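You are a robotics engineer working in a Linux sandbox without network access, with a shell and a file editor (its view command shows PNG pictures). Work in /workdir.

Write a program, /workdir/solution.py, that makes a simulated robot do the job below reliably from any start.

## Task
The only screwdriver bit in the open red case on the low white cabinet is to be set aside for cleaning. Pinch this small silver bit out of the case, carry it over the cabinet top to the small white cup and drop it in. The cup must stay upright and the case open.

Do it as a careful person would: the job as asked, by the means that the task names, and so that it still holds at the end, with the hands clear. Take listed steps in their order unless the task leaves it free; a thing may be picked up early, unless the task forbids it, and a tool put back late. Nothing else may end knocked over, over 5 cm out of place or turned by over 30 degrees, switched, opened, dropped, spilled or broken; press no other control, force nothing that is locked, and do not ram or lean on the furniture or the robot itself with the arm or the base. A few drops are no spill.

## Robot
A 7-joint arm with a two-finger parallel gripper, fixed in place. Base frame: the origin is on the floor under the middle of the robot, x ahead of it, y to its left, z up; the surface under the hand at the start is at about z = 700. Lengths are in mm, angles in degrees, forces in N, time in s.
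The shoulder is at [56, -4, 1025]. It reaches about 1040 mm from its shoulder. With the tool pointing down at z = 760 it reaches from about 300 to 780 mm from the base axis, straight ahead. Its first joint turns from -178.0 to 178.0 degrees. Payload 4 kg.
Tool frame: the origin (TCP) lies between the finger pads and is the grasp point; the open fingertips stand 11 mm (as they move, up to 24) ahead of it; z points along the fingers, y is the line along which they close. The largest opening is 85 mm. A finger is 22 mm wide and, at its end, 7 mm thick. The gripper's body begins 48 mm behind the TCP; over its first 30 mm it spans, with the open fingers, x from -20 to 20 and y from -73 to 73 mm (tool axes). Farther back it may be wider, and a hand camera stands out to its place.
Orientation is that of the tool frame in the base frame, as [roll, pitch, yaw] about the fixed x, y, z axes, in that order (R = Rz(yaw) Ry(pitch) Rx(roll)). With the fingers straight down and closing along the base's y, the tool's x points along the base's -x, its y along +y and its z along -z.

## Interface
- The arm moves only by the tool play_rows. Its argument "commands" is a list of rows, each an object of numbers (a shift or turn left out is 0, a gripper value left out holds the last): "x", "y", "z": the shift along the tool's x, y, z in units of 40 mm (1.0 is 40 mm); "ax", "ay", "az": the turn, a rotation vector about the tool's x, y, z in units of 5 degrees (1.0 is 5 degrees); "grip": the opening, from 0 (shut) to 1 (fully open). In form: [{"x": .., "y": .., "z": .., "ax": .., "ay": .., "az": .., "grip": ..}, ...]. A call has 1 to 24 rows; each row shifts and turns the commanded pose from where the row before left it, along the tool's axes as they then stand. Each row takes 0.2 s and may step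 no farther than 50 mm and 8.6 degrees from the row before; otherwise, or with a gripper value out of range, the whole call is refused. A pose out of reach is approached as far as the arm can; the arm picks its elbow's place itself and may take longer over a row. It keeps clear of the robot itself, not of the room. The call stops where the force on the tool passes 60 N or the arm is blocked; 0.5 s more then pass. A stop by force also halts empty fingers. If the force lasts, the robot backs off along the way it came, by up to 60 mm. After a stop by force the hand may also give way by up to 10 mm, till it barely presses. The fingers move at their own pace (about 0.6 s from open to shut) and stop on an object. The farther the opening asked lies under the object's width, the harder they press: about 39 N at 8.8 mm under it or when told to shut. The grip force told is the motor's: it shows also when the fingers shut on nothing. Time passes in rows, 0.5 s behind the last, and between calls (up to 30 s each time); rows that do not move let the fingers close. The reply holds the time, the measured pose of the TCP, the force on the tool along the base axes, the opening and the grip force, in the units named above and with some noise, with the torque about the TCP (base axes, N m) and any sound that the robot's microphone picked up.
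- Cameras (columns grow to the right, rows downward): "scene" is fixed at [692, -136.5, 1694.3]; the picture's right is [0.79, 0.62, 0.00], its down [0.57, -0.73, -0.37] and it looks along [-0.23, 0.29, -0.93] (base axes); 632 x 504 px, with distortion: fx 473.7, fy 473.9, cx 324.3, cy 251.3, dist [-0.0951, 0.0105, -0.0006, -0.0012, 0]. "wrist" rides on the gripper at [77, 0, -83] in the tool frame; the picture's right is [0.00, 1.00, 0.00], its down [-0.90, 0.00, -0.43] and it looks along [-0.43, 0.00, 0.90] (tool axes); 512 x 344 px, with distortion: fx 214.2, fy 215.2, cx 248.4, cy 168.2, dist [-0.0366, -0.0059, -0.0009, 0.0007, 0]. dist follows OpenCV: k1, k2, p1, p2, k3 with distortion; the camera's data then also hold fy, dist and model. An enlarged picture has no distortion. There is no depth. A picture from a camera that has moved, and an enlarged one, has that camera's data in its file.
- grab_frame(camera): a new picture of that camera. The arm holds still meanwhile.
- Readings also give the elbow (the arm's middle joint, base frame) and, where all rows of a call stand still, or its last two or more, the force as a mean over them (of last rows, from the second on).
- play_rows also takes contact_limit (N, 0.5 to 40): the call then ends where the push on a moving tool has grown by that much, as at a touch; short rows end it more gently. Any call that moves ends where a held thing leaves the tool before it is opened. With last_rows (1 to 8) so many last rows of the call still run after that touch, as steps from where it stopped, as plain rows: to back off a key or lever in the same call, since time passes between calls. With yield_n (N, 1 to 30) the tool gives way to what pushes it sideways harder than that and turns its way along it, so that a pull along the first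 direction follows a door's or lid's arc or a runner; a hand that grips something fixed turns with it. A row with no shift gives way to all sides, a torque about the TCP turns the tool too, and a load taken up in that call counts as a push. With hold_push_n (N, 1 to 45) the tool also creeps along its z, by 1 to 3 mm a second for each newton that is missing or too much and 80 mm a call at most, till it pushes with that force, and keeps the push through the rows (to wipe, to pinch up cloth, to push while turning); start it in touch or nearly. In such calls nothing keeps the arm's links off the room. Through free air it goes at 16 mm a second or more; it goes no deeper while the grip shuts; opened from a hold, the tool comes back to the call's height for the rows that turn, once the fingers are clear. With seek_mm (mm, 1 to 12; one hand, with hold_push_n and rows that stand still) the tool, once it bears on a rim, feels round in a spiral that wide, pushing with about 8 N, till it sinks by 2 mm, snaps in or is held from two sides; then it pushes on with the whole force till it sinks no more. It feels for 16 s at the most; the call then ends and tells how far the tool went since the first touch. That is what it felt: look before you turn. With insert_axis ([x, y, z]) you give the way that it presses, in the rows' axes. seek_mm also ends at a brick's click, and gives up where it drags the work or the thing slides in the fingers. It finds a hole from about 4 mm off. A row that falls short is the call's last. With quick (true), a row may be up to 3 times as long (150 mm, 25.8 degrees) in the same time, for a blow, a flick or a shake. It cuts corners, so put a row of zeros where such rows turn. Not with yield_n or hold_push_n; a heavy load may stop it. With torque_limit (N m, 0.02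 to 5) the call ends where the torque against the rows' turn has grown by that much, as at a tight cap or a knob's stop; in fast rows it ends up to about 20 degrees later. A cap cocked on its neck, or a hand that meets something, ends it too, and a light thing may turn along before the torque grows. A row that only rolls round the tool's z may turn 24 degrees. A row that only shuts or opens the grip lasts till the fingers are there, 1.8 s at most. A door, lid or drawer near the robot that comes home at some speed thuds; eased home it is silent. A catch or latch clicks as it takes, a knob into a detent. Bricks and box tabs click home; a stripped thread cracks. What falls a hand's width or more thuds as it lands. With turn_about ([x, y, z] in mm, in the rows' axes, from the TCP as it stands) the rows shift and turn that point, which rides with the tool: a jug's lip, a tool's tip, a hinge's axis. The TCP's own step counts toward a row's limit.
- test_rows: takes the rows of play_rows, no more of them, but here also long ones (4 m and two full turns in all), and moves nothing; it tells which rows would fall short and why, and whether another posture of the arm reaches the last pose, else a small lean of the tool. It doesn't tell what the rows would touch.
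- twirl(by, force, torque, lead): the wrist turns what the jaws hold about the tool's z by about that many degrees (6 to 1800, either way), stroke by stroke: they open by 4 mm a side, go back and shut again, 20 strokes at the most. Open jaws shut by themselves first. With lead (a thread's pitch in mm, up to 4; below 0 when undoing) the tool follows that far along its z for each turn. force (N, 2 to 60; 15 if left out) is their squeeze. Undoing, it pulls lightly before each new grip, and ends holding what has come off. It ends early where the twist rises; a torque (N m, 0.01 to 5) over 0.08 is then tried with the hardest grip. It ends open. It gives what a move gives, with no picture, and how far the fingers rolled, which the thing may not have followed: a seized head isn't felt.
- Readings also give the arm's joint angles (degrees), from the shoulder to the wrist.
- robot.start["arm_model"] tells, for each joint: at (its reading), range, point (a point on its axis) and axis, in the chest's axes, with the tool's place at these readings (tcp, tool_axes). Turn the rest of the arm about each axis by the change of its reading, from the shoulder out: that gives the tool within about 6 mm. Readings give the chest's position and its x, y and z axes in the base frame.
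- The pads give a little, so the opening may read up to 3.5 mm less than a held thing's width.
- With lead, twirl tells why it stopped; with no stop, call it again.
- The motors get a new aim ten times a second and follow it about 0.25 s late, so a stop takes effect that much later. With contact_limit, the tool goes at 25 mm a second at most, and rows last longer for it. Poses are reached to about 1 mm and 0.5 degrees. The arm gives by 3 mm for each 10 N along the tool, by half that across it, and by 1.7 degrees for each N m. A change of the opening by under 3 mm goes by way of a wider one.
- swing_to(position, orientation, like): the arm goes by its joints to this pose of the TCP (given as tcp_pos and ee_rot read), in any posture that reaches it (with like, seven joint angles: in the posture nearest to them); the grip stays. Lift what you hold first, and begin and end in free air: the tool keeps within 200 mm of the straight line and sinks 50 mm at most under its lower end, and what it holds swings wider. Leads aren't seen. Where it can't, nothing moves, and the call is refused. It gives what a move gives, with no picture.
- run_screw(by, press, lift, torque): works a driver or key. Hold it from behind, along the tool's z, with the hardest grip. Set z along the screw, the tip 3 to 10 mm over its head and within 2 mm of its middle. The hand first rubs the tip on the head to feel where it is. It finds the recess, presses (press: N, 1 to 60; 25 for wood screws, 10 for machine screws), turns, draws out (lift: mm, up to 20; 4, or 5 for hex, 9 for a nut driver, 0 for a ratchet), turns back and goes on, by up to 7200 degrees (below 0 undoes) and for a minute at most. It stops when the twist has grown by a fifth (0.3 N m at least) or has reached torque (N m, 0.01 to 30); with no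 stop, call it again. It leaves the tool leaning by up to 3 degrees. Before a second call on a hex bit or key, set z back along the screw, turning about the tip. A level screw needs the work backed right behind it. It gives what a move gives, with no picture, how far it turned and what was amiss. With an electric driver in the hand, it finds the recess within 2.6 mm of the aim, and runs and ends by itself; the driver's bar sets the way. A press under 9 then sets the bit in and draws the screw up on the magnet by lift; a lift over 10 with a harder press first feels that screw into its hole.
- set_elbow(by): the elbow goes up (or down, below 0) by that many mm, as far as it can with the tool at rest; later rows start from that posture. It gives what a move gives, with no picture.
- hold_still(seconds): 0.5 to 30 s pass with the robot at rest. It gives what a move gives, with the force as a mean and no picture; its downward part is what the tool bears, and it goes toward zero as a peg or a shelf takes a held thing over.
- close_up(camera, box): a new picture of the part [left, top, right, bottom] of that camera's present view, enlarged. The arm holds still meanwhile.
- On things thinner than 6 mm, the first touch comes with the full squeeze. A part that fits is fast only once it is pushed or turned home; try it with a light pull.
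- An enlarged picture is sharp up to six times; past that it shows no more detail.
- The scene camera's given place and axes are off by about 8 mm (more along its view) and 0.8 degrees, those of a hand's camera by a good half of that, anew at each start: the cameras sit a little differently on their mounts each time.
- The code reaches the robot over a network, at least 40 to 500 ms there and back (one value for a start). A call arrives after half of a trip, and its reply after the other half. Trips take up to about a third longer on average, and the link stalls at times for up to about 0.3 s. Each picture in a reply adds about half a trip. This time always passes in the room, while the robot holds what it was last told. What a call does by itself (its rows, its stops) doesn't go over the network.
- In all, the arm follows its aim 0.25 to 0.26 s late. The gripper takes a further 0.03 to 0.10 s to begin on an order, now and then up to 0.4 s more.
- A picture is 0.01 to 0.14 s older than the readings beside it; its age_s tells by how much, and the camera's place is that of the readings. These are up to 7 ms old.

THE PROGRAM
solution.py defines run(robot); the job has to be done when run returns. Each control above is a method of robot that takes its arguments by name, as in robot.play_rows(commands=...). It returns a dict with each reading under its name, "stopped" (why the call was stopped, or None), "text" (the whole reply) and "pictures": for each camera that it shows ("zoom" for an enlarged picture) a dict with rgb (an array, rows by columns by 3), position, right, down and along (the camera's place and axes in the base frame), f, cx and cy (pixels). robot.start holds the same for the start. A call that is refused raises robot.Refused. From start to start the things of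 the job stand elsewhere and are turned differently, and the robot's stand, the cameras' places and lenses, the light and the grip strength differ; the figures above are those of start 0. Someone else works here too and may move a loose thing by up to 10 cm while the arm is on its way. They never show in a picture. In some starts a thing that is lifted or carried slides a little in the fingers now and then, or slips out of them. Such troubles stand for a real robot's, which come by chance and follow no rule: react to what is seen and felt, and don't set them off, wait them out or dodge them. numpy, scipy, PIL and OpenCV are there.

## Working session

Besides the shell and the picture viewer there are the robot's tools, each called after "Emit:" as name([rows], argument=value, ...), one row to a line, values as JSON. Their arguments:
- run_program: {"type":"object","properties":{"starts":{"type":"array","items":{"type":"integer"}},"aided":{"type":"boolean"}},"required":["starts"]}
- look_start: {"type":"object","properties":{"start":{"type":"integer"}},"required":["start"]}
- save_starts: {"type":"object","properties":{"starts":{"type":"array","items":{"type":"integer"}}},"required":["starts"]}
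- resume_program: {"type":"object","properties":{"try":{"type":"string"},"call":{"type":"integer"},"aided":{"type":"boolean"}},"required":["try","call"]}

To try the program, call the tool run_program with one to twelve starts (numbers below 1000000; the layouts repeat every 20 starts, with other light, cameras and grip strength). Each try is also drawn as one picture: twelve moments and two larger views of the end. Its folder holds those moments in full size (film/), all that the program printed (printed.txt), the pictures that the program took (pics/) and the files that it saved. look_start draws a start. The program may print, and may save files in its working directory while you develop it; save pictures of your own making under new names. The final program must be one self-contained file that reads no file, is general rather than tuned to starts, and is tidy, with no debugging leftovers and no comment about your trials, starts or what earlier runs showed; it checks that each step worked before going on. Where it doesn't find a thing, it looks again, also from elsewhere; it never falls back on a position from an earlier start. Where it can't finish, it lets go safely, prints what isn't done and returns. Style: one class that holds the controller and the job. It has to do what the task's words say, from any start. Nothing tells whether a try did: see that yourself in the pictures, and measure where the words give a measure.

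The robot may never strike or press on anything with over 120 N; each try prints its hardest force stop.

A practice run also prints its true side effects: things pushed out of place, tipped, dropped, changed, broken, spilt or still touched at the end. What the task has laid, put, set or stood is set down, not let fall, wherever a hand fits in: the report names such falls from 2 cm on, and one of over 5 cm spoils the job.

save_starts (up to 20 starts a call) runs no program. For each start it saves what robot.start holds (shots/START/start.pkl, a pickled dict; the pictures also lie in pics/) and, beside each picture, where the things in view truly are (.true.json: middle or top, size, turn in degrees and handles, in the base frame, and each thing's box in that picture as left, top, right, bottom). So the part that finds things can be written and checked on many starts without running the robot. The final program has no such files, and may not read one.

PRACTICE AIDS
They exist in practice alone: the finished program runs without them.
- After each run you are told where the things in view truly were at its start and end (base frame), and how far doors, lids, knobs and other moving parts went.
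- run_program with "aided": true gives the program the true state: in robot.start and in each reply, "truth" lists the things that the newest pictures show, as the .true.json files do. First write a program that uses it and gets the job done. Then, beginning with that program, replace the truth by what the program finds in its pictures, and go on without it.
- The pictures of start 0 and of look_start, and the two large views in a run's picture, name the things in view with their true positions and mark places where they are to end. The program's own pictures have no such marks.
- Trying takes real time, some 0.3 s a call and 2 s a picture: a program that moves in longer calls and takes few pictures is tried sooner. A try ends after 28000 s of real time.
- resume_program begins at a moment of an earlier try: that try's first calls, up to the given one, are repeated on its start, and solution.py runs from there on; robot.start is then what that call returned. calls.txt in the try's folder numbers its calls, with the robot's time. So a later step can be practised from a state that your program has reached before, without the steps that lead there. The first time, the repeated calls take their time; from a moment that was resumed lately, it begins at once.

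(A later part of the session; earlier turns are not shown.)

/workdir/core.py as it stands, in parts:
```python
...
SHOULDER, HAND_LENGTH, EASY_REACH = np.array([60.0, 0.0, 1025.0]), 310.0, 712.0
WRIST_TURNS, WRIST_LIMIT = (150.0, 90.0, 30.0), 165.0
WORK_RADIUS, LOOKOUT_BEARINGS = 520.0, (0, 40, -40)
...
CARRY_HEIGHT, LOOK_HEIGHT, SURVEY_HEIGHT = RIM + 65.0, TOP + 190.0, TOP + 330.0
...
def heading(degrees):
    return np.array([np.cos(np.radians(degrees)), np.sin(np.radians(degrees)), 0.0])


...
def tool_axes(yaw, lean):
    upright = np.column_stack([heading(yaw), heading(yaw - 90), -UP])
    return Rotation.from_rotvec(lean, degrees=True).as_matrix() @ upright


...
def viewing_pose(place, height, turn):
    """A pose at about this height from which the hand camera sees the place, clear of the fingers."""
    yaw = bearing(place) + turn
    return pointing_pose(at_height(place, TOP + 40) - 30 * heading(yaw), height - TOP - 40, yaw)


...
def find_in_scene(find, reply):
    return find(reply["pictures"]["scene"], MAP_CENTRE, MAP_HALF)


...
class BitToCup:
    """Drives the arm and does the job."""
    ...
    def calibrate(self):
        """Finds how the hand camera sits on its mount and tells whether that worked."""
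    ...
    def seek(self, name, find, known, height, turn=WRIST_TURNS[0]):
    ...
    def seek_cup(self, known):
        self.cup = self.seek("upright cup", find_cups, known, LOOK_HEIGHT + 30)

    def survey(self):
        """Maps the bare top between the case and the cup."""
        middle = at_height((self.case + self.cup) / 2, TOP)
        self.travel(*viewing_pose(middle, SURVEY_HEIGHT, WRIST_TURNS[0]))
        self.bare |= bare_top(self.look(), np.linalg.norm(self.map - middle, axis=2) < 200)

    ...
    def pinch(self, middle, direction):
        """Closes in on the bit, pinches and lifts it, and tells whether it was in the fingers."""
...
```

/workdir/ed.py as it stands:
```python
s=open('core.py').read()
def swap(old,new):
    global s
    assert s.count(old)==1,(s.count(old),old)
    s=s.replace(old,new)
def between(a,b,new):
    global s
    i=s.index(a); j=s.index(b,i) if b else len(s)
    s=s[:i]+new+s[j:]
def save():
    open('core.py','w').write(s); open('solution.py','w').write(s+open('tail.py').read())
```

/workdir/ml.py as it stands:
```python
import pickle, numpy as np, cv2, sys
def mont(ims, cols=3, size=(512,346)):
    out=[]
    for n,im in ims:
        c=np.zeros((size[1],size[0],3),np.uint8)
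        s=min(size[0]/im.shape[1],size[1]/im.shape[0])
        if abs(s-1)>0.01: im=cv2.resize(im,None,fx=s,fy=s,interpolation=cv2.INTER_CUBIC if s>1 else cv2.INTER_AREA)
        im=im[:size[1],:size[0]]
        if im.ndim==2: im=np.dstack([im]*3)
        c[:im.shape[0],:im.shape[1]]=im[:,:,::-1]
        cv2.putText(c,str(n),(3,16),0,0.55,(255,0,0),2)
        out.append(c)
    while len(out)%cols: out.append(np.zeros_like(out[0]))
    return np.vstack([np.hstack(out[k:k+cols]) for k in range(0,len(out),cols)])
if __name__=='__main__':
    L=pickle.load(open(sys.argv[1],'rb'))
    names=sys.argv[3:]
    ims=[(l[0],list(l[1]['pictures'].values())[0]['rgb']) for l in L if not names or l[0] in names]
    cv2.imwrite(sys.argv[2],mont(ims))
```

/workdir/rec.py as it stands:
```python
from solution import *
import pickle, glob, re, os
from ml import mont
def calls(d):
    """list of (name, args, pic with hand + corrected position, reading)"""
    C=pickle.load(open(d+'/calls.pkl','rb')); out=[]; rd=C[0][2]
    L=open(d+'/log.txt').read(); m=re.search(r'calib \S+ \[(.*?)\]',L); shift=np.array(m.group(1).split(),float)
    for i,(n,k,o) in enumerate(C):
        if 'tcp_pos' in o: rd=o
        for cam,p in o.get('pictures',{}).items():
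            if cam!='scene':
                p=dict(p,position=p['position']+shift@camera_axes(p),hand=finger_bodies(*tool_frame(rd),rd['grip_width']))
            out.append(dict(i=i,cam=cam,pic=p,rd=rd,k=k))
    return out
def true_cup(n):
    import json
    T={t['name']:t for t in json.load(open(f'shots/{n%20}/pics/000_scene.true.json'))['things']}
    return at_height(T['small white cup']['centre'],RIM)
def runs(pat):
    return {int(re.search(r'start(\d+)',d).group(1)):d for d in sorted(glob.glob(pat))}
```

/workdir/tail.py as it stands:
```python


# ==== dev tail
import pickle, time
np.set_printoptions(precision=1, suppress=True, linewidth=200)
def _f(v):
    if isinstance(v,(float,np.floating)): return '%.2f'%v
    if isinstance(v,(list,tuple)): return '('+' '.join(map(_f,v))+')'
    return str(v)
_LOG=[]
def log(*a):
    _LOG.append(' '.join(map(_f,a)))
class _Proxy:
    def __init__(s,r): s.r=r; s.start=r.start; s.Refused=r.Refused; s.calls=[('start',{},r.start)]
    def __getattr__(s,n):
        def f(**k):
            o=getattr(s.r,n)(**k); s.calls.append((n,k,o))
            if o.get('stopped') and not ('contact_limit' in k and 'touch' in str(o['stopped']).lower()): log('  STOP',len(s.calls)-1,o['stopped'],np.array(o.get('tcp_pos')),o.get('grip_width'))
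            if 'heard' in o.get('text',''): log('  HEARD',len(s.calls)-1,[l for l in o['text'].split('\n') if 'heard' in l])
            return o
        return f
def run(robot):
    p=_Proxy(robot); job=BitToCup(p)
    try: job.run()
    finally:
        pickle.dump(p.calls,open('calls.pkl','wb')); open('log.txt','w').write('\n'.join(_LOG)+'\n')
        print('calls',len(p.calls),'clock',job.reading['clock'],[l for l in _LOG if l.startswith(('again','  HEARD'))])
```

View /workdir/v/a.png

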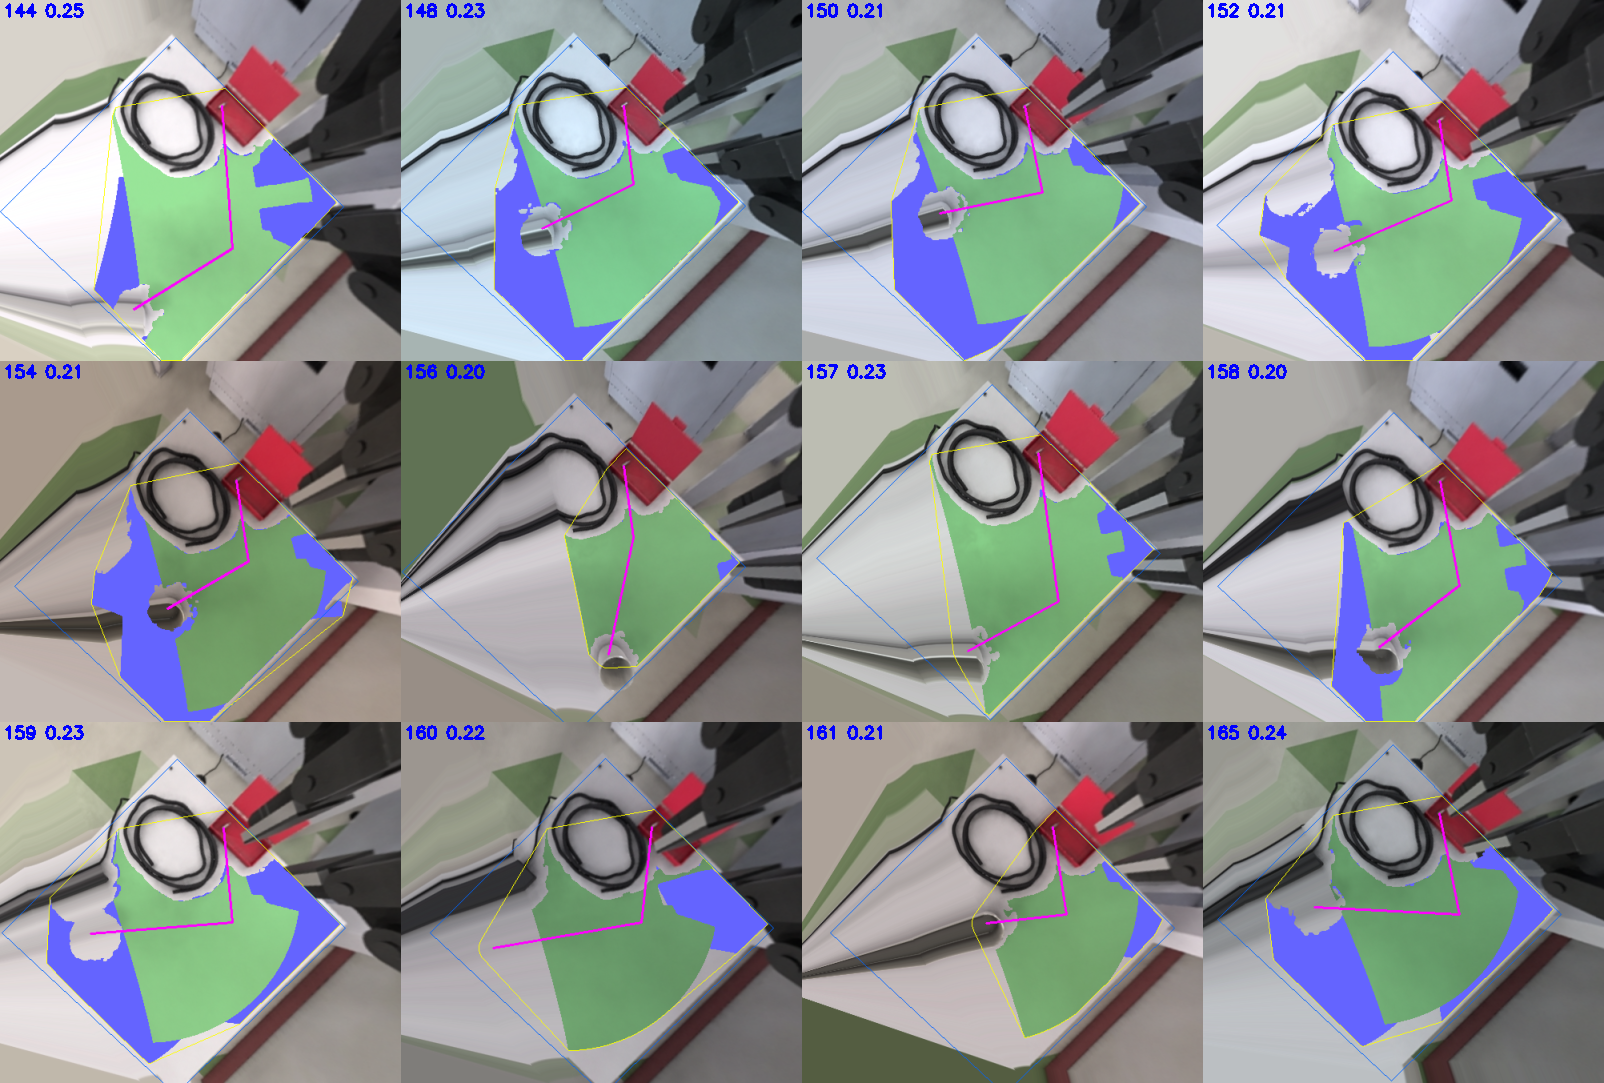

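```bash
cd /workdir && cat > e4.py <<'E'
from ed import *
between('    def begin(self):','    def pinch(','''    def swing_to_lookout(self, angle):
        """Swings the arm, elbow up, to a lookout at this bearing and tells whether it got there."""
        tcp, yaw, lean = viewing_pose(SHOULDER + WORK_RADIUS * heading(angle), SURVEY_HEIGHT, WRIST_TURNS[0])
        angles = Rotation.from_matrix(tool_axes(yaw, lean)).as_euler("xyz", degrees=True)
        try:
            self.reading = self.robot.swing_to(position=tcp.tolist(), orientation=angles.tolist(),
                                               like=[angle, 50, 0, 45, 0, 80, WRIST_TURNS[0]])
        except self.robot.Refused:
            return False
        return not self.reading["stopped"]

    def begin(self):
        """Brings the arm over the top, measures the hand camera and finds the cup and the case."""
        cups, cases = (find_in_scene(find, self.robot.start) for find in (find_cups, find_cases))
        log('scene', cups, cases)
        if not any(self.swing_to_lookout(angle) and self.calibrate() for angle in LOOKOUT_BEARINGS):
            raise RuntimeError("the hand camera could not be set up over the top")
        self.seek_cup(cups)
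        self.case = cases[0] if cases else self.seek("open case", find_cases, [], LOOK_HEIGHT)
        self.survey()

''')
save()
E
python3 e4.py && python3 -c "import solution" && (cat core.py tail.py h_slip.py; echo "SLIPS=lambda rng:[rng.uniform(15,260),rng.uniform(0.02,0.9)]") > solution.py
```

```text
(no output)
```

Emit:
run_program(starts=[170,171,172,173,174,175,176,177,178,179,180,181], aided=true)

```text
start 170: the program ran to its end; ended at 171 s after 87 calls; force stops 0; side effects: none; picture: runs/012_start170/film.png
truly, at the start (base frame, mm): driver bit middle [739.0, -37.0, 707.0], turned -124.0 degrees; small white cup middle [525.0, 231.0, 739.0], turned 97.0 degrees; coiled cable middle [606.0, 6.0, 708.0]; drive cable middle [507.0, -117.0, 608.0]; bit case lid middle [807.0, -46.0, 752.0], turned to 120.0 degrees (shut 0.0, open 120.0); bit case middle [768.0, -7.0, 710.0], turned -135.0 degrees; power brick middle [382.0, 117.0, 715.0], turned -135.0 degrees; thin lead middle [443.0, -56.0, 582.0]
truly, at the end (base frame, mm): driver bit middle [524.0, 232.0, 711.0], turned 80.0 degrees; small white cup middle [525.0, 231.0, 739.0], turned 97.0 degrees; power brick middle [382.0, 117.0, 715.0], turned -135.0 degrees; coiled cable middle [606.0, 6.0, 708.0]; bit case middle [769.0, -7.0, 710.0], turned -135.0 degrees; bit case lid middle [808.0, -46.0, 752.0], turned to 120.0 degrees (shut 0.0, open 120.0)
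truly, parts that move: bit case lid turns from 0 (shut) to 120 (open) degrees: 120 at the start, 120 to 120 on the way, 120 at the end
SLIP at [737.9 -33.1 824.9]
SLIP at [552.6 225.1 848.8]
Done: the bit lies in the cup.
calls 88 clock 171.1 ['again carry [737.9 -33.1 824.9]', 'TRUTH driver bit [590. 218. 703.] -104.00 0', 'again carry [552.6 225.1 848.8]', 'TRUTH driver bit [524. 232. 711.] 80.00 0']

start 171: the program ran to its end; ended at 135 s after 67 calls; force stops 0; side effects: none; picture: runs/012_start171/film.png
truly, at the start (base frame, mm): driver bit middle [774.0, -1.0, 707.0], turned -124.0 degrees; small white cup middle [638.0, 287.0, 739.0], turned 42.0 degrees; power brick middle [417.0, 152.0, 715.0], turned -135.0 degrees
truly, at the end (base frame, mm): driver bit middle [640.0, 287.0, 711.0], turned 98.0 degrees; small white cup middle [638.0, 287.0, 739.0], turned 42.0 degrees; coiled cable middle [642.0, 41.0, 708.0]; bit case middle [807.0, 30.0, 710.0], turned -135.0 degrees; power brick middle [417.0, 152.0, 715.0], turned -135.0 degrees; bit case lid middle [846.0, -10.0, 752.0], turned to 120.0 degrees (shut 0.0, open 120.0)
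truly, parts that move: bit case lid turns from 0 (shut) to 120 (open) degrees: 120 at the start, 120 to 120 on the way, 120 at the end
SLIP at [772.6   6.3 823.1]
SLIP at [784.8  89.7 842.4]
Done: the bit lies in the cup.
calls 68 clock 134.3 ['again carry [772.6   6.3 823.1]', 'TRUTH driver bit [776.   3. 707.] -122.00 0', 'again carry [784.8  89.7 842.4]', 'TRUTH driver bit [807.   5. 707.] 49.00 0', 'TRUTH driver bit [640. 287. 711.] 98.00 0']

start 172: the program ran to its end; ended at 124 s after 68 calls; force stops 0; side effects: none; picture: runs/012_start172/film.png
truly, at the start (base frame, mm): driver bit middle [774.0, -1.0, 707.0], turned -124.0 degrees; small white cup middle [511.0, 326.0, 739.0], turned -1.0 degrees; power brick middle [417.0, 152.0, 715.0], turned -135.0 degrees; coiled cable middle [642.0, 41.0, 708.0]
truly, at the end (base frame, mm): driver bit middle [513.0, 316.0, 711.0], turned 20.0 degrees; small white cup middle [511.0, 326.0, 739.0], turned -1.0 degrees; power brick middle [417.0, 152.0, 715.0], turned -135.0 degrees; coiled cable middle [642.0, 41.0, 708.0]; bit case middle [804.0, 30.0, 710.0], turned -135.0 degrees
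truly, parts that move: bit case lid turns from 0 (shut) to 120 (open) degrees: 120 at the start, 120 to 120 on the way, 120 at the end
SLIP at [787.7 116.6 843.3]
SLIP at [639.8 272.4 847.2]
Done: the bit lies in the cup.
calls 69 clock 124.2 ['again carry [787.7 116.6 843.3]', 'TRUTH driver bit [780. 111. 703.] 82.00 180', 'again carry [639.8 272.4 847.2]', 'TRUTH driver bit [692. 286. 703.] 107.00 0', 'TRUTH driver bit [513. 316. 711.] 20.00 90']

start 173: the program ran to its end; ended at 113 s after 68 calls; force stops 0; side effects: none; picture: runs/012_start173/film.png
truly, at the start (base frame, mm): driver bit middle [739.0, -37.0, 707.0], turned -124.0 degrees; small white cup middle [416.0, 200.0, 739.0], turned -127.0 degrees; power brick middle [382.0, 117.0, 715.0], turned -135.0 degrees; coiled cable middle [606.0, 6.0, 708.0]
truly, at the end (base frame, mm): driver bit middle [418.0, 202.0, 711.0], turned -89.0 degrees; small white cup middle [416.0, 200.0, 739.0], turned -127.0 degrees; power brick middle [382.0, 117.0, 715.0], turned -135.0 degrees; coiled cable middle [606.0, 6.0, 708.0]; bit case middle [767.0, -8.0, 710.0], turned -135.0 degrees; thin lead middle [443.0, -56.0, 582.0]; drive cable middle [507.0, -117.0, 608.0]; bit case lid middle [807.0, -47.0, 752.0], turned to 120.0 degrees (shut 0.0, open 120.0)
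truly, parts that move: bit case lid turns from 0 (shut) to 120 (open) degrees: 120 at the start, 120 to 120 on the way, 120 at the end
SLIP at [738.5 -31.6 785.1]
SLIP at [558.  206.9 846.7]
Done: the bit lies in the cup.
calls 69 clock 113.1 ['again carry [738.5 -31.6 785.1]', 'TRUTH driver bit [741. -33. 707.] -123.00 0', 'again carry [558.  206.9 846.7]', 'TRUTH driver bit [597. 210. 703.] -85.00 0', 'TRUTH driver bit [418. 202. 711.] -89.00 0']

start 174: the program ran to its end; ended at 131 s after 67 calls; force stops 0; side effects: none; picture: runs/012_start174/film.png
truly, at the start (base frame, mm): driver bit middle [774.0, -1.0, 707.0], turned -124.0 degrees; small white cup middle [600.0, 318.0, 739.0], turned 69.0 degrees; drive cable middle [542.0, -81.0, 608.0]; coiled cable middle [642.0, 41.0, 708.0]
truly, at the end (base frame, mm): driver bit middle [602.0, 319.0, 711.0], turned -97.0 degrees; small white cup middle [600.0, 318.0, 739.0], turned 69.0 degrees; coiled cable middle [642.0, 41.0, 708.0]; power brick middle [417.0, 152.0, 715.0], turned -135.0 degrees; bit case middle [804.0, 30.0, 710.0], turned -135.0 degrees; bit case lid middle [843.0, -10.0, 752.0], turned to 120.0 degrees (shut 0.0, open 120.0)
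truly, parts that move: bit case lid turns from 0 (shut) to 120 (open) degrees: 120 at the start, 120 to 120 on the way, 120 at the end
SLIP at [791.9 144.5 843.2]
SLIP at [779.  106.9 822.9]
Done: the bit lies in the cup.
calls 68 clock 130.5 ['again carry [791.9 144.5 843.2]', 'TRUTH driver bit [802. 101. 703.] -82.00 0', 'again carry [779.  106.9 822.9]', 'TRUTH driver bit [798. 103. 703.] -117.00 0', 'TRUTH driver bit [602. 319. 711.] -97.00 0']

start 175: the program ran to its end; ended at 122 s after 67 calls; force stops 0; side effects: none; picture: runs/012_start175/film.png
truly, at the start (base frame, mm): driver bit middle [739.0, -37.0, 707.0], turned -124.0 degrees; small white cup middle [612.0, 497.0, 739.0], turned 163.0 degrees
truly, at the end (base frame, mm): driver bit middle [617.0, 496.0, 711.0], turned 167.0 degrees; small white cup middle [612.0, 497.0, 739.0], turned 163.0 degrees
truly, parts that move: bit case lid turns from 0 (shut) to 120 (open) degrees: 120 at the start, 120 to 120 on the way, 120 at the end
SLIP at [758.4 158.3 841.6]
SLIP at [730.3 277.6 845.3]
Done: the bit lies in the cup.
calls 68 clock 121.7 ['again carry [758.4 158.3 841.6]', 'TRUTH driver bit [755. 113. 703.] -113.00 0', 'again carry [730.3 277.6 845.3]', 'TRUTH driver bit [743. 235. 703.] -44.00 90', 'TRUTH driver bit [617. 496. 711.] 167.00 90']

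start 176: the program ran to its end; ended at 93 s after 55 calls; force stops 0; side effects: none; picture: runs/012_start176/film.png
truly, at the start (base frame, mm): driver bit middle [739.0, -37.0, 707.0], turned -124.0 degrees; small white cup middle [698.0, 433.0, 739.0], turned 92.0 degrees; power brick middle [382.0, 117.0, 715.0], turned -135.0 degrees
truly, at the end (base frame, mm): driver bit middle [704.0, 435.0, 711.0], turned -55.0 degrees; small white cup middle [698.0, 433.0, 739.0], turned 92.0 degrees
truly, parts that move: bit case lid turns from 0 (shut) to 120 (open) degrees: 120 at the start, 120 to 120 on the way, 120 at the end
SLIP at [751.6  80.5 843.2]
SLIP at [680.4 431.3 844.4]
Done: the bit lies in the cup.
calls 56 clock 93.5 ['again carry [751.6  80.5 843.2]', 'TRUTH driver bit [724.  54. 703.] 103.00 90', 'TRUTH driver bit [704. 435. 711.] -55.00 90']

start 177: the program ran to its end; ended at 126 s after 68 calls; force stops 0; side effects: none; picture: runs/012_start177/film.png
truly, at the start (base frame, mm): driver bit middle [774.0, -72.0, 707.0], turned -124.0 degrees; small white cup middle [597.0, 424.0, 739.0], turned -143.0 degrees; coiled cable middle [642.0, -29.0, 708.0]; power brick middle [417.0, 81.0, 715.0], turned -135.0 degrees; bit case lid middle [843.0, -81.0, 752.0], turned to 120.0 degrees (shut 0.0, open 120.0); bit case middle [803.0, -42.0, 710.0], turned -135.0 degrees; drive cable middle [542.0, -152.0, 608.0]; thin lead middle [479.0, -91.0, 582.0]
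truly, at the end (base frame, mm): driver bit middle [593.0, 427.0, 711.0], turned 166.0 degrees; small white cup middle [597.0, 424.0, 739.0], turned -143.0 degrees
truly, parts that move: bit case lid turns from 0 (shut) to 120 (open) degrees: 120 at the start, 120 to 120 on the way, 120 at the end
SLIP at [770.7 -64.5 823. ]
SLIP at [753.1 190.6 844.5]
Done: the bit lies in the cup.
calls 69 clock 126.2 ['again carry [770.7 -64.5 823. ]', 'TRUTH driver bit [776. -67. 707.] -122.00 0', 'again carry [753.1 190.6 844.5]', 'TRUTH driver bit [781. 158. 703.] 141.00 90', 'TRUTH driver bit [593. 427. 711.] 166.00 90']

start 178: the program ran to its end; ended at 122 s after 67 calls; force stops 0; side effects: none; picture: runs/012_start178/film.png
truly, at the start (base frame, mm): driver bit middle [774.0, -1.0, 707.0], turned -124.0 degrees; small white cup middle [623.0, 414.0, 739.0], turned -118.0 degrees; coiled cable middle [642.0, 41.0, 708.0]
truly, at the end (base frame, mm): driver bit middle [612.0, 410.0, 711.0], turned 16.0 degrees; small white cup middle [623.0, 414.0, 739.0], turned -118.0 degrees; power brick middle [418.0, 152.0, 715.0], turned -135.0 degrees; coiled cable middle [642.0, 41.0, 708.0]
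truly, parts that move: bit case lid turns from 0 (shut) to 120 (open) degrees: 120 at the start, 120 to 120 on the way, 120 at the end
SLIP at [772.6   4.2 843.1]
SLIP at [776.9 277.5 843.5]
Done: the bit lies in the cup.
calls 68 clock 121.8 ['again carry [772.6   4.2 843.1]', 'TRUTH driver bit [777.   3. 707.] -115.00 0', 'again carry [776.9 277.5 843.5]', 'TRUTH driver bit [816. 240. 703.] 109.00 90', 'TRUTH driver bit [612. 410. 711.] 16.00 90']

start 179: the program ran to its end; ended at 174 s after 91 calls; force stops 0; side effects: none; picture: runs/012_start179/film.png
truly, at the start (base frame, mm): driver bit middle [739.0, -37.0, 707.0], turned -124.0 degrees; small white cup middle [406.0, 228.0, 739.0], turned -27.0 degrees; power brick middle [382.0, 117.0, 715.0], turned -135.0 degrees; coiled cable middle [606.0, 6.0, 708.0]
truly, at the end (base frame, mm): driver bit middle [408.0, 228.0, 711.0], turned -87.0 degrees; small white cup middle [406.0, 228.0, 739.0], turned -27.0 degrees; power brick middle [382.0, 117.0, 715.0], turned -135.0 degrees; coiled cable middle [606.0, 6.0, 708.0]; thin lead middle [443.0, -56.0, 582.0]; bit case middle [767.0, -9.0, 710.0], turned -135.0 degrees
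truly, parts that move: bit case lid turns from 0 (shut) to 120 (open) degrees: 120 at the start, 120 to 120 on the way, 120 at the end
SLIP at [740.7 -32.2 824.5]
SLIP at [757.2 169.4 844.8]
Done: the bit lies in the cup.
calls 92 clock 174.1 ['again carry [740.7 -32.2 824.5]', 'TRUTH driver bit [743. -33. 707.] -123.00 0', 'again carry [757.2 169.4 844.8]', 'TRUTH driver bit [756. 126. 703.] 143.00 0', 'again no shift [816.3  42.1 709. ]', 'again no shift [799.   58.8 709. ]', 'again no shift [752.6 120.6 704. ]', 'TRUTH driver bit [408. 228. 711.] -87.00 0']

start 180: the program ran to its end; ended at 118 s after 68 calls; force stops 0; side effects: none; picture: runs/012_start180/film.png
truly, at the start (base frame, mm): driver bit middle [809.0, -37.0, 707.0], turned -124.0 degrees; small white cup middle [410.0, 266.0, 739.0], turned 106.0 degrees; power brick middle [453.0, 117.0, 715.0], turned -135.0 degrees; coiled cable middle [677.0, 6.0, 708.0]
truly, at the end (base frame, mm): driver bit middle [411.0, 266.0, 711.0], turned -177.0 degrees; small white cup middle [410.0, 266.0, 739.0], turned 106.0 degrees; power brick middle [453.0, 117.0, 715.0], turned -135.0 degrees; coiled cable middle [677.0, 6.0, 708.0]
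truly, parts that move: bit case lid turns from 0 (shut) to 120 (open) degrees: 120 at the start, 120 to 120 on the way, 120 at the end
SLIP at [797.9 116.5 843.9]
SLIP at [638.8 220.  844.3]
Done: the bit lies in the cup.
calls 69 clock 117.9 ['again carry [797.9 116.5 843.9]', 'TRUTH driver bit [803.  71. 703.] -127.00 0', 'again carry [638.8 220.  844.3]', 'TRUTH driver bit [651. 196. 703.] -138.00 90', 'TRUTH driver bit [411. 266. 711.] -177.00 90']

start 181: the program ran to its end; ended at 123 s after 69 calls; force stops 0; side effects: none; picture: runs/012_start181/film.png
truly, at the start (base frame, mm): driver bit middle [809.0, -37.0, 707.0], turned -124.0 degrees; small white cup middle [642.0, 204.0, 739.0], turned 109.0 degrees; power brick middle [453.0, 117.0, 715.0], turned -135.0 degrees; coiled cable middle [677.0, 6.0, 708.0]
truly, at the end (base frame, mm): driver bit middle [649.0, 203.0, 711.0], turned -101.0 degrees; small white cup middle [642.0, 204.0, 739.0], turned 109.0 degrees; coiled cable middle [677.0, 6.0, 708.0]; power brick middle [453.0, 117.0, 715.0], turned -135.0 degrees; bit case middle [840.0, -6.0, 710.0], turned -135.0 degrees; bit case lid middle [879.0, -45.0, 752.0], turned to 120.0 degrees (shut 0.0, open 120.0)
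truly, parts that move: bit case lid turns from 0 (shut) to 120 (open) degrees: 120 at the start, 120 to 120 on the way, 120 at the end
SLIP at [792.5 -22.1 842.5]
SLIP at [755.3 189.5 845.1]
Done: the bit lies in the cup.
calls 70 clock 123.2 ['again carry [792.5 -22.1 842.5]', 'TRUTH driver bit [805. -22. 707.] -128.00 0', 'again carry [755.3 189.5 845.1]', 'TRUTH driver bit [811. 187. 703.] -109.00 0', 'TRUTH driver bit [649. 203. 711.] -101.00 0']
```

```bash
cd /workdir && grep -v cupfits runs/012_start179/log.txt | cut -c1-200 | sed -n 28,90p; cat > h_fault.py <<'E'
def run(robot):
    p=_Proxy(robot); mode=MODE(robot); print('MODE',mode)
    if mode==0:
        pics=dict(p.start['pictures']); pics['scene']=dict(pics['scene'],rgb=np.full_like(pics['scene']['rgb'],128)); p.start=dict(p.start,pictures=pics)
        grab=p.grab_frame
        def grab_frame(camera):
            o=grab(camera=camera)
            if camera=='scene': o['pictures']['scene']['rgb']=np.full_like(pics['scene']['rgb'],128)
            return o
        p.grab_frame=grab_frame
    job=BitToCup(p); once=[1]
    pinch,carry,touch=job.pinch,job.carry_into_cup,job.touch_down
    def pinch2(m,d):
        if mode==1 and once:
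            once.pop(); o=np.array([-20,75,0]); job.case=job.case+o; m=m+o
        return pinch(m,d)
    def carry2():
        if mode in (2,3) and once:
            once.pop(); job.cup=job.cup+({2:(70,-60,0),3:(230,-100,0)}[mode])
        return carry()
    def touch2(tcp,yaw,lean):
        if mode==5 and once:
            once.pop(); tcp=tcp+14*heading(yaw+90)*np.sign(heading(yaw+90)[1])
        return touch(tcp,yaw,lean)
    if mode==4:
        global product
        old=product
        product=lambda *a,**k: old((90,),a[1]) if a and isinstance(a[0],tuple) and a[0]==(0,-15,15,-30,30,90) else old(*a,**k)
    job.pinch,job.carry_into_cup,job.touch_down=pinch2,carry2,touch2
    try: job.run()
    finally:
        if mode==4: product=old
        pickle.dump(p.calls,open('calls.pkl','wb')); open('log.txt','w').write('\n'.join(_LOG)+'\n')
        print('calls',len(p.calls),'clock',job.reading['clock'],[l for l in _LOG if l.startswith(('again','TRUTH','shut'))])
MODE=lambda robot:int(abs(robot.start['tcp_pos'][0]*10)+abs(robot.start['tcp_pos'][1]*10))%6
E
cat core.py tail.py h_fault.py > solution.py
```

```text
SLIP [757.2 169.4 844.8]
again carry [757.2 169.4 844.8]
TRUTH driver bit [756. 126. 703.] 143.00 0
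confirm find_cups [408.  226.5 778. ] ([406.5 227.  778. ])
  bar 0.37 ([816.3  42.1 709. ] -59.93)
  bar 0.31 ([799.   58.8 709. ] -39.65)
bits (([816.3  42.1 709. ] -59.93) ([799.   58.8 709. ] -39.65)) (True True)
plan -5.40 True [808.8  35.  704. ] 30.07 33.00 [ 3.6 -7.1  0. ]
bits () ()
again no shift [816.3  42.1 709. ]
plan -7.29 True [805.3  66.5 704. ] 50.35 39.00 [ 6.3 -6.4  0. ]
bits () ()
again no shift [799.   58.8 709. ]
confirm find_cases [769.1  -6.7 315. ] ([768.  -9. 315.])
bits in case ()
  bar 0.38 ([ 724.4 -128.2  704. ] -28.34)
  bar 0.33 ([ 701.8 -137.3  704. ] 35.88)
  bar 0.17 ([752.6 120.6 704. ] 42.11)
bits (([ 724.4 -128.2  704. ] -28.34) ([ 701.8 -137.3  704. ] 35.88) ([752.6 120.6 704. ] 42.11)) (False False True)
plan 45.02 False [752.6 120.6 700. ] 42.11 20.30 [ 0. -0.  0.]
  bar 0.57 ([757.3 127.  704. ] 51.16)
bits (([757.3 127.  704. ] 51.16)) (True)
again no shift [752.6 120.6 704. ]
  bar 0.62 ([756.7 126.2 704. ] 52.74)
  bar 0.18 ([963.  279.3 704. ] -71.94)
bits (([756.7 126.2 704. ] 52.74) ([963.  279.3 704. ] -71.94)) (True False)
plan 39.40 False [756.7 126.2 700. ] 52.74 20.30 [ 0. -0.  0.]
  bar 0.55 ([756.9 126.8 704. ] 50.41)
bits (([756.9 126.8 704. ] 50.41)) (True)
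  STOP 75 stopped in row 7: the force on the tool changed by as much as was asked; the commanded pose now lies on the row's line, as far along as the tool got [756.6 126.6 724.1] 20.00
touch [-0.3 -0.2  0.3] True
shut 6.00 39.60
waypoint [740. 200. 843.]
rim 0.88 [406.5 227.5 778. ]
rim 0.89 [406.  227.5 778. ]
rim 0.64 [405. 228. 778.]
TRUTH driver bit [408. 228. 711.] -87.00 0
rim 0.78 [405.5 227.  778. ]
```

Emit:
run_program(starts=[182,183,184,185,186,187,188,189,190,191,193,195], aided=true)

```text
start 182: the program ran to its end; ended at 67 s after 44 calls; force stops 0; side effects: none; picture: runs/013_start182/film.png
truly, at the start (base frame, mm): driver bit middle [739.0, -37.0, 707.0], turned -124.0 degrees; small white cup middle [575.0, 236.0, 739.0], turned 160.0 degrees; power brick middle [382.0, 117.0, 715.0], turned -135.0 degrees
truly, at the end (base frame, mm): driver bit middle [577.0, 237.0, 711.0], turned -95.0 degrees; small white cup middle [575.0, 236.0, 739.0], turned 160.0 degrees; coiled cable middle [606.0, 6.0, 708.0]; power brick middle [382.0, 117.0, 715.0], turned -135.0 degrees; bit case middle [768.0, -7.0, 710.0], turned -135.0 degrees; bit case lid middle [808.0, -47.0, 752.0], turned to 120.0 degrees (shut 0.0, open 120.0)
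truly, parts that move: bit case lid turns from 0 (shut) to 120 (open) degrees: 120 at the start, 120 to 120 on the way, 120 at the end
MODE 1
Done: the bit lies in the cup.
calls 45 clock 67.1 ['again no shift [715.8  40.6 709. ]', 'shut 5.90 26.10']

start 183: the program ran to its end; ended at 122 s after 70 calls; force stops 0; side effects: none; picture: runs/013_start183/film.png
truly, at the start (base frame, mm): driver bit middle [739.0, -37.0, 707.0], turned -124.0 degrees; small white cup middle [558.0, 271.0, 739.0], turned -33.0 degrees; coiled cable middle [606.0, 6.0, 708.0]
truly, at the end (base frame, mm): driver bit middle [558.0, 272.0, 711.0], turned -91.0 degrees; small white cup middle [558.0, 271.0, 739.0], turned -33.0 degrees; coiled cable middle [606.0, 6.0, 708.0]; power brick middle [382.0, 117.0, 715.0], turned -135.0 degrees; bit case middle [768.0, -7.0, 710.0], turned -135.0 degrees; bit case lid middle [808.0, -46.0, 752.0], turned to 120.0 degrees (shut 0.0, open 120.0)
truly, parts that move: bit case lid turns from 0 (shut) to 120 (open) degrees: 120 at the start, 120 to 120 on the way, 120 at the end
MODE 3
Done: the bit lies in the cup.
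calls 71 clock 122.3 ['shut 5.90 30.80', 'again carry [737.7 -32.  729.8]', 'shut 5.70 30.30']

start 184: the program ran to its end; ended at 119 s after 60 calls; force stops 0; side effects: none; picture: runs/013_start184/film.png
truly, at the start (base frame, mm): driver bit middle [739.0, -37.0, 707.0], turned -124.0 degrees; small white cup middle [517.0, 472.0, 739.0], turned 109.0 degrees; power brick middle [382.0, 117.0, 715.0], turned -135.0 degrees; coiled cable middle [606.0, 6.0, 708.0]
truly, at the end (base frame, mm): driver bit middle [739.0, -36.0, 707.0], turned -124.0 degrees; small white cup middle [517.0, 472.0, 739.0], turned 109.0 degrees; bit case lid middle [808.0, -46.0, 752.0], turned to 120.0 degrees (shut 0.0, open 120.0); bit case middle [769.0, -6.0, 710.0], turned -135.0 degrees; coiled cable middle [606.0, 6.0, 708.0]; drive cable middle [507.0, -117.0, 608.0]; power brick middle [382.0, 117.0, 715.0], turned -135.0 degrees
truly, parts that move: bit case lid turns from 0 (shut) to 120 (open) degrees: 120 at the start, 120 to 120 on the way, 120 at the end
MODE 4
Not done: the bit is not known to be in the cup (no bit was found that the fingers could reach).
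calls 61 clock 118.6 ['again touch [738.4 -30.3 737.3]', 'again touch [738.9 -28.  737. ]', 'again touch [737.9 -29.2 737.4]', 'again touch [739.  -29.1 737.2]', 'again touch [739.1 -27.6 737.1]']

start 185: the program ran to its end; ended at 45 s after 15 calls; force stops 0; side effects: none; picture: runs/013_start185/film.png
truly, at the start (base frame, mm): driver bit middle [774.0, -72.0, 707.0], turned -124.0 degrees; small white cup middle [460.0, 164.0, 739.0], turned 48.0 degrees; power brick middle [417.0, 81.0, 715.0], turned -135.0 degrees; coiled cable middle [642.0, -29.0, 708.0]
truly, at the end (base frame, mm): driver bit middle [774.0, -72.0, 707.0], turned -124.0 degrees; small white cup middle [460.0, 164.0, 739.0], turned 48.0 degrees
truly, parts that move: bit case lid turns from 0 (shut) to 120 (open) degrees: 120 at the start, 120 to 120 on the way, 120 at the end
MODE 0
Not done: the bit is not known to be in the cup (the upright cup was not found).
calls 16 clock 45.2 []

start 186: the program ran to its end; ended at 69 s after 46 calls; force stops 0; side effects: none; picture: runs/013_start186/film.png
truly, at the start (base frame, mm): driver bit middle [739.0, -37.0, 707.0], turned -124.0 degrees; small white cup middle [588.0, 262.0, 739.0], turned -124.0 degrees; power brick middle [382.0, 117.0, 715.0], turned -135.0 degrees
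truly, at the end (base frame, mm): driver bit middle [589.0, 265.0, 711.0], turned -82.0 degrees; small white cup middle [588.0, 262.0, 739.0], turned -124.0 degrees; coiled cable middle [606.0, 6.0, 708.0]; power brick middle [382.0, 117.0, 715.0], turned -135.0 degrees; bit case middle [768.0, -6.0, 710.0], turned -135.0 degrees; bit case lid middle [808.0, -46.0, 752.0], turned to 120.0 degrees (shut 0.0, open 120.0)
truly, parts that move: bit case lid turns from 0 (shut) to 120 (open) degrees: 120 at the start, 120 to 120 on the way, 120 at the end
MODE 0
Done: the bit lies in the cup.
calls 47 clock 68.7 ['shut 5.80 30.80']

start 187: the program ran to its end; ended at 83 s after 44 calls; force stops 0; side effects: none; picture: runs/013_start187/film.png
truly, at the start (base frame, mm): driver bit middle [774.0, -1.0, 707.0], turned -124.0 degrees; small white cup middle [531.0, 374.0, 739.0], turned 40.0 degrees; coiled cable middle [642.0, 41.0, 708.0]; power brick middle [417.0, 152.0, 715.0], turned -135.0 degrees; drive cable middle [542.0, -81.0, 608.0]; bit case lid middle [843.0, -11.0, 752.0], turned to 120.0 degrees (shut 0.0, open 120.0); bit case middle [803.0, 29.0, 710.0], turned -135.0 degrees; thin lead middle [479.0, -20.0, 582.0]
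truly, at the end (base frame, mm): driver bit middle [531.0, 378.0, 711.0], turned -81.0 degrees; small white cup middle [531.0, 374.0, 739.0], turned 40.0 degrees; power brick middle [417.0, 152.0, 715.0], turned -135.0 degrees; coiled cable middle [642.0, 41.0, 708.0]
truly, parts that move: bit case lid turns from 0 (shut) to 120 (open) degrees: 120 at the start, 120 to 120 on the way, 120 at the end
MODE 1
Done: the bit lies in the cup.
calls 45 clock 82.6 ['again no shift [752.1  75.4 709. ]', 'shut 5.80 34.60']

start 188: the program ran to its end; ended at 70 s after 45 calls; force stops 0; side effects: none; picture: runs/013_start188/film.png
truly, at the start (base frame, mm): driver bit middle [739.0, -37.0, 707.0], turned -124.0 degrees; small white cup middle [533.0, 272.0, 739.0], turned 79.0 degrees; power brick middle [382.0, 117.0, 715.0], turned -135.0 degrees; coiled cable middle [606.0, 6.0, 708.0]
truly, at the end (base frame, mm): driver bit middle [536.0, 279.0, 711.0], turned 11.0 degrees; small white cup middle [533.0, 272.0, 739.0], turned 79.0 degrees; power brick middle [382.0, 117.0, 715.0], turned -135.0 degrees; coiled cable middle [606.0, 6.0, 708.0]; bit case middle [768.0, -6.0, 710.0], turned -135.0 degrees; bit case lid middle [808.0, -46.0, 752.0], turned to 120.0 degrees (shut 0.0, open 120.0)
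truly, parts that move: bit case lid turns from 0 (shut) to 120 (open) degrees: 120 at the start, 120 to 120 on the way, 120 at the end
MODE 5
Done: the bit lies in the cup.
calls 46 clock 70.2 ['again touch [745.7 -21.2 734.1]', 'shut 6.00 37.30']

start 189: the program ran to its end; ended at 67 s after 44 calls; force stops 0; side effects: none; picture: runs/013_start189/film.png
truly, at the start (base frame, mm): driver bit middle [739.0, -37.0, 707.0], turned -124.0 degrees; small white cup middle [596.0, 271.0, 739.0], turned 126.0 degrees; power brick middle [382.0, 117.0, 715.0], turned -135.0 degrees
truly, at the end (base frame, mm): driver bit middle [596.0, 275.0, 711.0], turned -93.0 degrees; small white cup middle [596.0, 271.0, 739.0], turned 126.0 degrees; coiled cable middle [606.0, 6.0, 708.0]; bit case middle [769.0, -5.0, 710.0], turned -135.0 degrees; power brick middle [382.0, 117.0, 715.0], turned -135.0 degrees; bit case lid middle [809.0, -45.0, 752.0], turned to 120.0 degrees (shut 0.0, open 120.0)
truly, parts that move: bit case lid turns from 0 (shut) to 120 (open) degrees: 120 at the start, 120 to 120 on the way, 120 at the end
MODE 1
Done: the bit lies in the cup.
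calls 45 clock 67.2 ['again no shift [716.7  39.5 709. ]', 'shut 6.30 35.20']

start 190: the program ran to its end; ended at 72 s after 45 calls; force stops 0; side effects: none; picture: runs/013_start190/film.png
truly, at the start (base frame, mm): driver bit middle [739.0, -37.0, 707.0], turned -124.0 degrees; small white cup middle [525.0, 231.0, 739.0], turned 97.0 degrees; coiled cable middle [606.0, 6.0, 708.0]; power brick middle [382.0, 117.0, 715.0], turned -135.0 degrees; bit case middle [768.0, -7.0, 710.0], turned -135.0 degrees; bit case lid middle [807.0, -46.0, 752.0], turned to 120.0 degrees (shut 0.0, open 120.0); drive cable middle [507.0, -117.0, 608.0]; thin lead middle [443.0, -56.0, 582.0]
truly, at the end (base frame, mm): driver bit middle [528.0, 233.0, 711.0], turned -94.0 degrees; small white cup middle [525.0, 231.0, 739.0], turned 97.0 degrees; power brick middle [382.0, 117.0, 715.0], turned -135.0 degrees; coiled cable middle [606.0, 6.0, 708.0]; bit case middle [768.0, -7.0, 710.0], turned -135.0 degrees; bit case lid middle [808.0, -46.0, 752.0], turned to 120.0 degrees (shut 0.0, open 120.0)
truly, parts that move: bit case lid turns from 0 (shut) to 120 (open) degrees: 120 at the start, 120 to 120 on the way, 120 at the end
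MODE 5
Done: the bit lies in the cup.
calls 46 clock 72.0 ['again touch [746.9 -18.9 733. ]', 'shut 6.00 30.00']

start 191: the program ran to its end; ended at 59 s after 43 calls; force stops 0; side effects: none; picture: runs/013_start191/film.png
truly, at the start (base frame, mm): driver bit middle [774.0, -1.0, 707.0], turned -124.0 degrees; small white cup middle [638.0, 287.0, 739.0], turned 42.0 degrees; power brick middle [417.0, 152.0, 715.0], turned -135.0 degrees; coiled cable middle [642.0, 41.0, 708.0]
truly, at the end (base frame, mm): driver bit middle [640.0, 287.0, 711.0], turned -94.0 degrees; small white cup middle [638.0, 287.0, 739.0], turned 42.0 degrees; coiled cable middle [642.0, 41.0, 708.0]; bit case middle [803.0, 28.0, 710.0], turned -135.0 degrees; power brick middle [417.0, 152.0, 715.0], turned -135.0 degrees; bit case lid middle [842.0, -11.0, 752.0], turned to 120.0 degrees (shut 0.0, open 120.0)
truly, parts that move: bit case lid turns from 0 (shut) to 120 (open) degrees: 120 at the start, 120 to 120 on the way, 120 at the end
MODE 0
Done: the bit lies in the cup.
calls 44 clock 58.8 ['shut 6.00 41.40']

start 193: the program ran to its end; ended at 79 s after 44 calls; force stops 0; side effects: none; picture: runs/013_start193/film.png
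truly, at the start (base frame, mm): driver bit middle [739.0, -37.0, 707.0], turned -124.0 degrees; small white cup middle [416.0, 200.0, 739.0], turned -127.0 degrees; power brick middle [382.0, 117.0, 715.0], turned -135.0 degrees
truly, at the end (base frame, mm): driver bit middle [418.0, 207.0, 711.0], turned -90.0 degrees; small white cup middle [416.0, 200.0, 739.0], turned -127.0 degrees; power brick middle [382.0, 117.0, 715.0], turned -135.0 degrees; coiled cable middle [606.0, 6.0, 708.0]; bit case middle [768.0, -6.0, 710.0], turned -135.0 degrees; thin lead middle [443.0, -56.0, 582.0]; drive cable middle [507.0, -117.0, 608.0]
truly, parts that move: bit case lid turns from 0 (shut) to 120 (open) degrees: 120 at the start, 120 to 120 on the way, 120 at the end
MODE 1
Done: the bit lies in the cup.
calls 45 clock 79.0 ['again no shift [715.5  41.3 709. ]', 'shut 6.00 37.60']

start 195: the program ran to its end; ended at 151 s after 72 calls; force stops 0; side effects: none; picture: runs/013_start195/film.png
truly, at the start (base frame, mm): driver bit middle [739.0, -37.0, 707.0], turned -124.0 degrees; small white cup middle [612.0, 497.0, 739.0], turned 163.0 degrees; power brick middle [382.0, 117.0, 715.0], turned -135.0 degrees
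truly, at the end (base frame, mm): driver bit middle [617.0, 498.0, 711.0], turned -78.0 degrees; small white cup middle [612.0, 497.0, 739.0], turned 163.0 degrees
truly, parts that move: bit case lid turns from 0 (shut) to 120 (open) degrees: 120 at the start, 120 to 120 on the way, 120 at the end
MODE 3
Done: the bit lies in the cup.
calls 73 clock 150.7 ['shut 6.10 25.60', 'again carry [739.7 -33.8 731. ]', 'shut 5.90 25.40']
```

```bash
cd /workdir && grep -E "plan|touch " runs/013_start184/log.txt | cut -c1-160 | head -8; cat runs/013_start185/log.txt | cut -c1-250;  cat runs/013_start186/log.txt | cut -c1-250 | head -20; cat > t16.py <<'E'
from rec import *
ims=[]
for n in (185,186):
    for c in [c for c in calls(f'runs/013_start{n}') if c['cam']=='wrist' and c['i']>0][:3]:
        ims.append((f"{n} {c['i']} {np.round(c['rd']['tcp_pos'])}",c['pic']['rgb']))
cv2.imwrite('v/a.png',mont(ims,3))
E
python3 t16.py
```

```text
plan -6.61 False [735.1 -29.3 704. ] 56.21 33.00 [ 0. -0.  0.]
touch [ 0.6 -0.9 10.7] True
again touch [738.4 -30.3 737.3]
plan -6.90 False [737.1 -28.5 704. ] 54.56 33.00 [ 0. -0.  0.]
touch [ 0.7  1.1 10.4] True
again touch [738.9 -28.  737. ]
plan -5.68 False [738.2 -28.8 704. ] 56.03 33.00 [ 0. -0.  0.]
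touch [-0.   0.2 10.8] True
cupfits ((0.00 [ 122. -626.  778.]) (0.00 [ 164. -626.  778.]) (0.00 [ 206. -626.  778.]))
scene () ()
calib 1.00 [0.6 0.7 2.1]
cupfits ()
cupfits ((0.00 [ 122. -626.  778.]) (0.00 [ 164. -626.  778.]) (0.00 [ 206. -626.  778.]))
cupfits ((0.38 [373.8 355.2 778. ]))
cupfits ((0.00 [ 122. -626.  778.]) (0.00 [ 164. -626.  778.]) (0.00 [ 206. -626.  778.]))
cupfits ((0.43 [ 206.8 -521.2  778. ]) (0.41 [ 445.8 -264.7  778. ]) (0.35 [ 427.8 -426.7  778. ]))
cupfits ((0.00 [ 122. -626.  778.]) (0.00 [ 164. -626.  778.]) (0.00 [ 206. -626.  778.]))
cupfits ()
scene () ()
calib 1.00 [ 1.4  1.8 -7.4]
cupfits ()
cupfits ()
cupfits ((0.75 [583.3 262.2 778. ]))
cupfits ()
cupfits ((0.74 [585.3 262.2 778. ]))
confirm find_cups [583.3 262.2 778. ] ([585.3 262.2 778. ])
confirm find_cases [766.6  -8.5 313.5] ([766.2  -7.1 -45. ])
confirm find_cases [766.2  -7.1 -45. ] ([766.5  -6.8 315. ])
  bar 0.72 ([735.2 -36.4 709. ] -33.51)
bits in case (([735.2 -36.4 709. ] -33.51))
plan 3.43 False [737.6 -32.9 704. ] 146.49 20.30 [-0. -0.  0.]
  bar 0.75 ([736.2 -35.7 709. ] -32.06)
bits (([736.2 -35.7 709. ] -32.06)) (True)
  STOP 30 stopped in row 6: the force on the tool changed by as much as was asked; the commanded pose now lies on the row's line, as far along as the tool got [738.6 -31.8 728. ] 19.40
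touch [0.1 0.4 0.2] True
shut 5.80 30.80
waypoint [760. 160. 843.]
```

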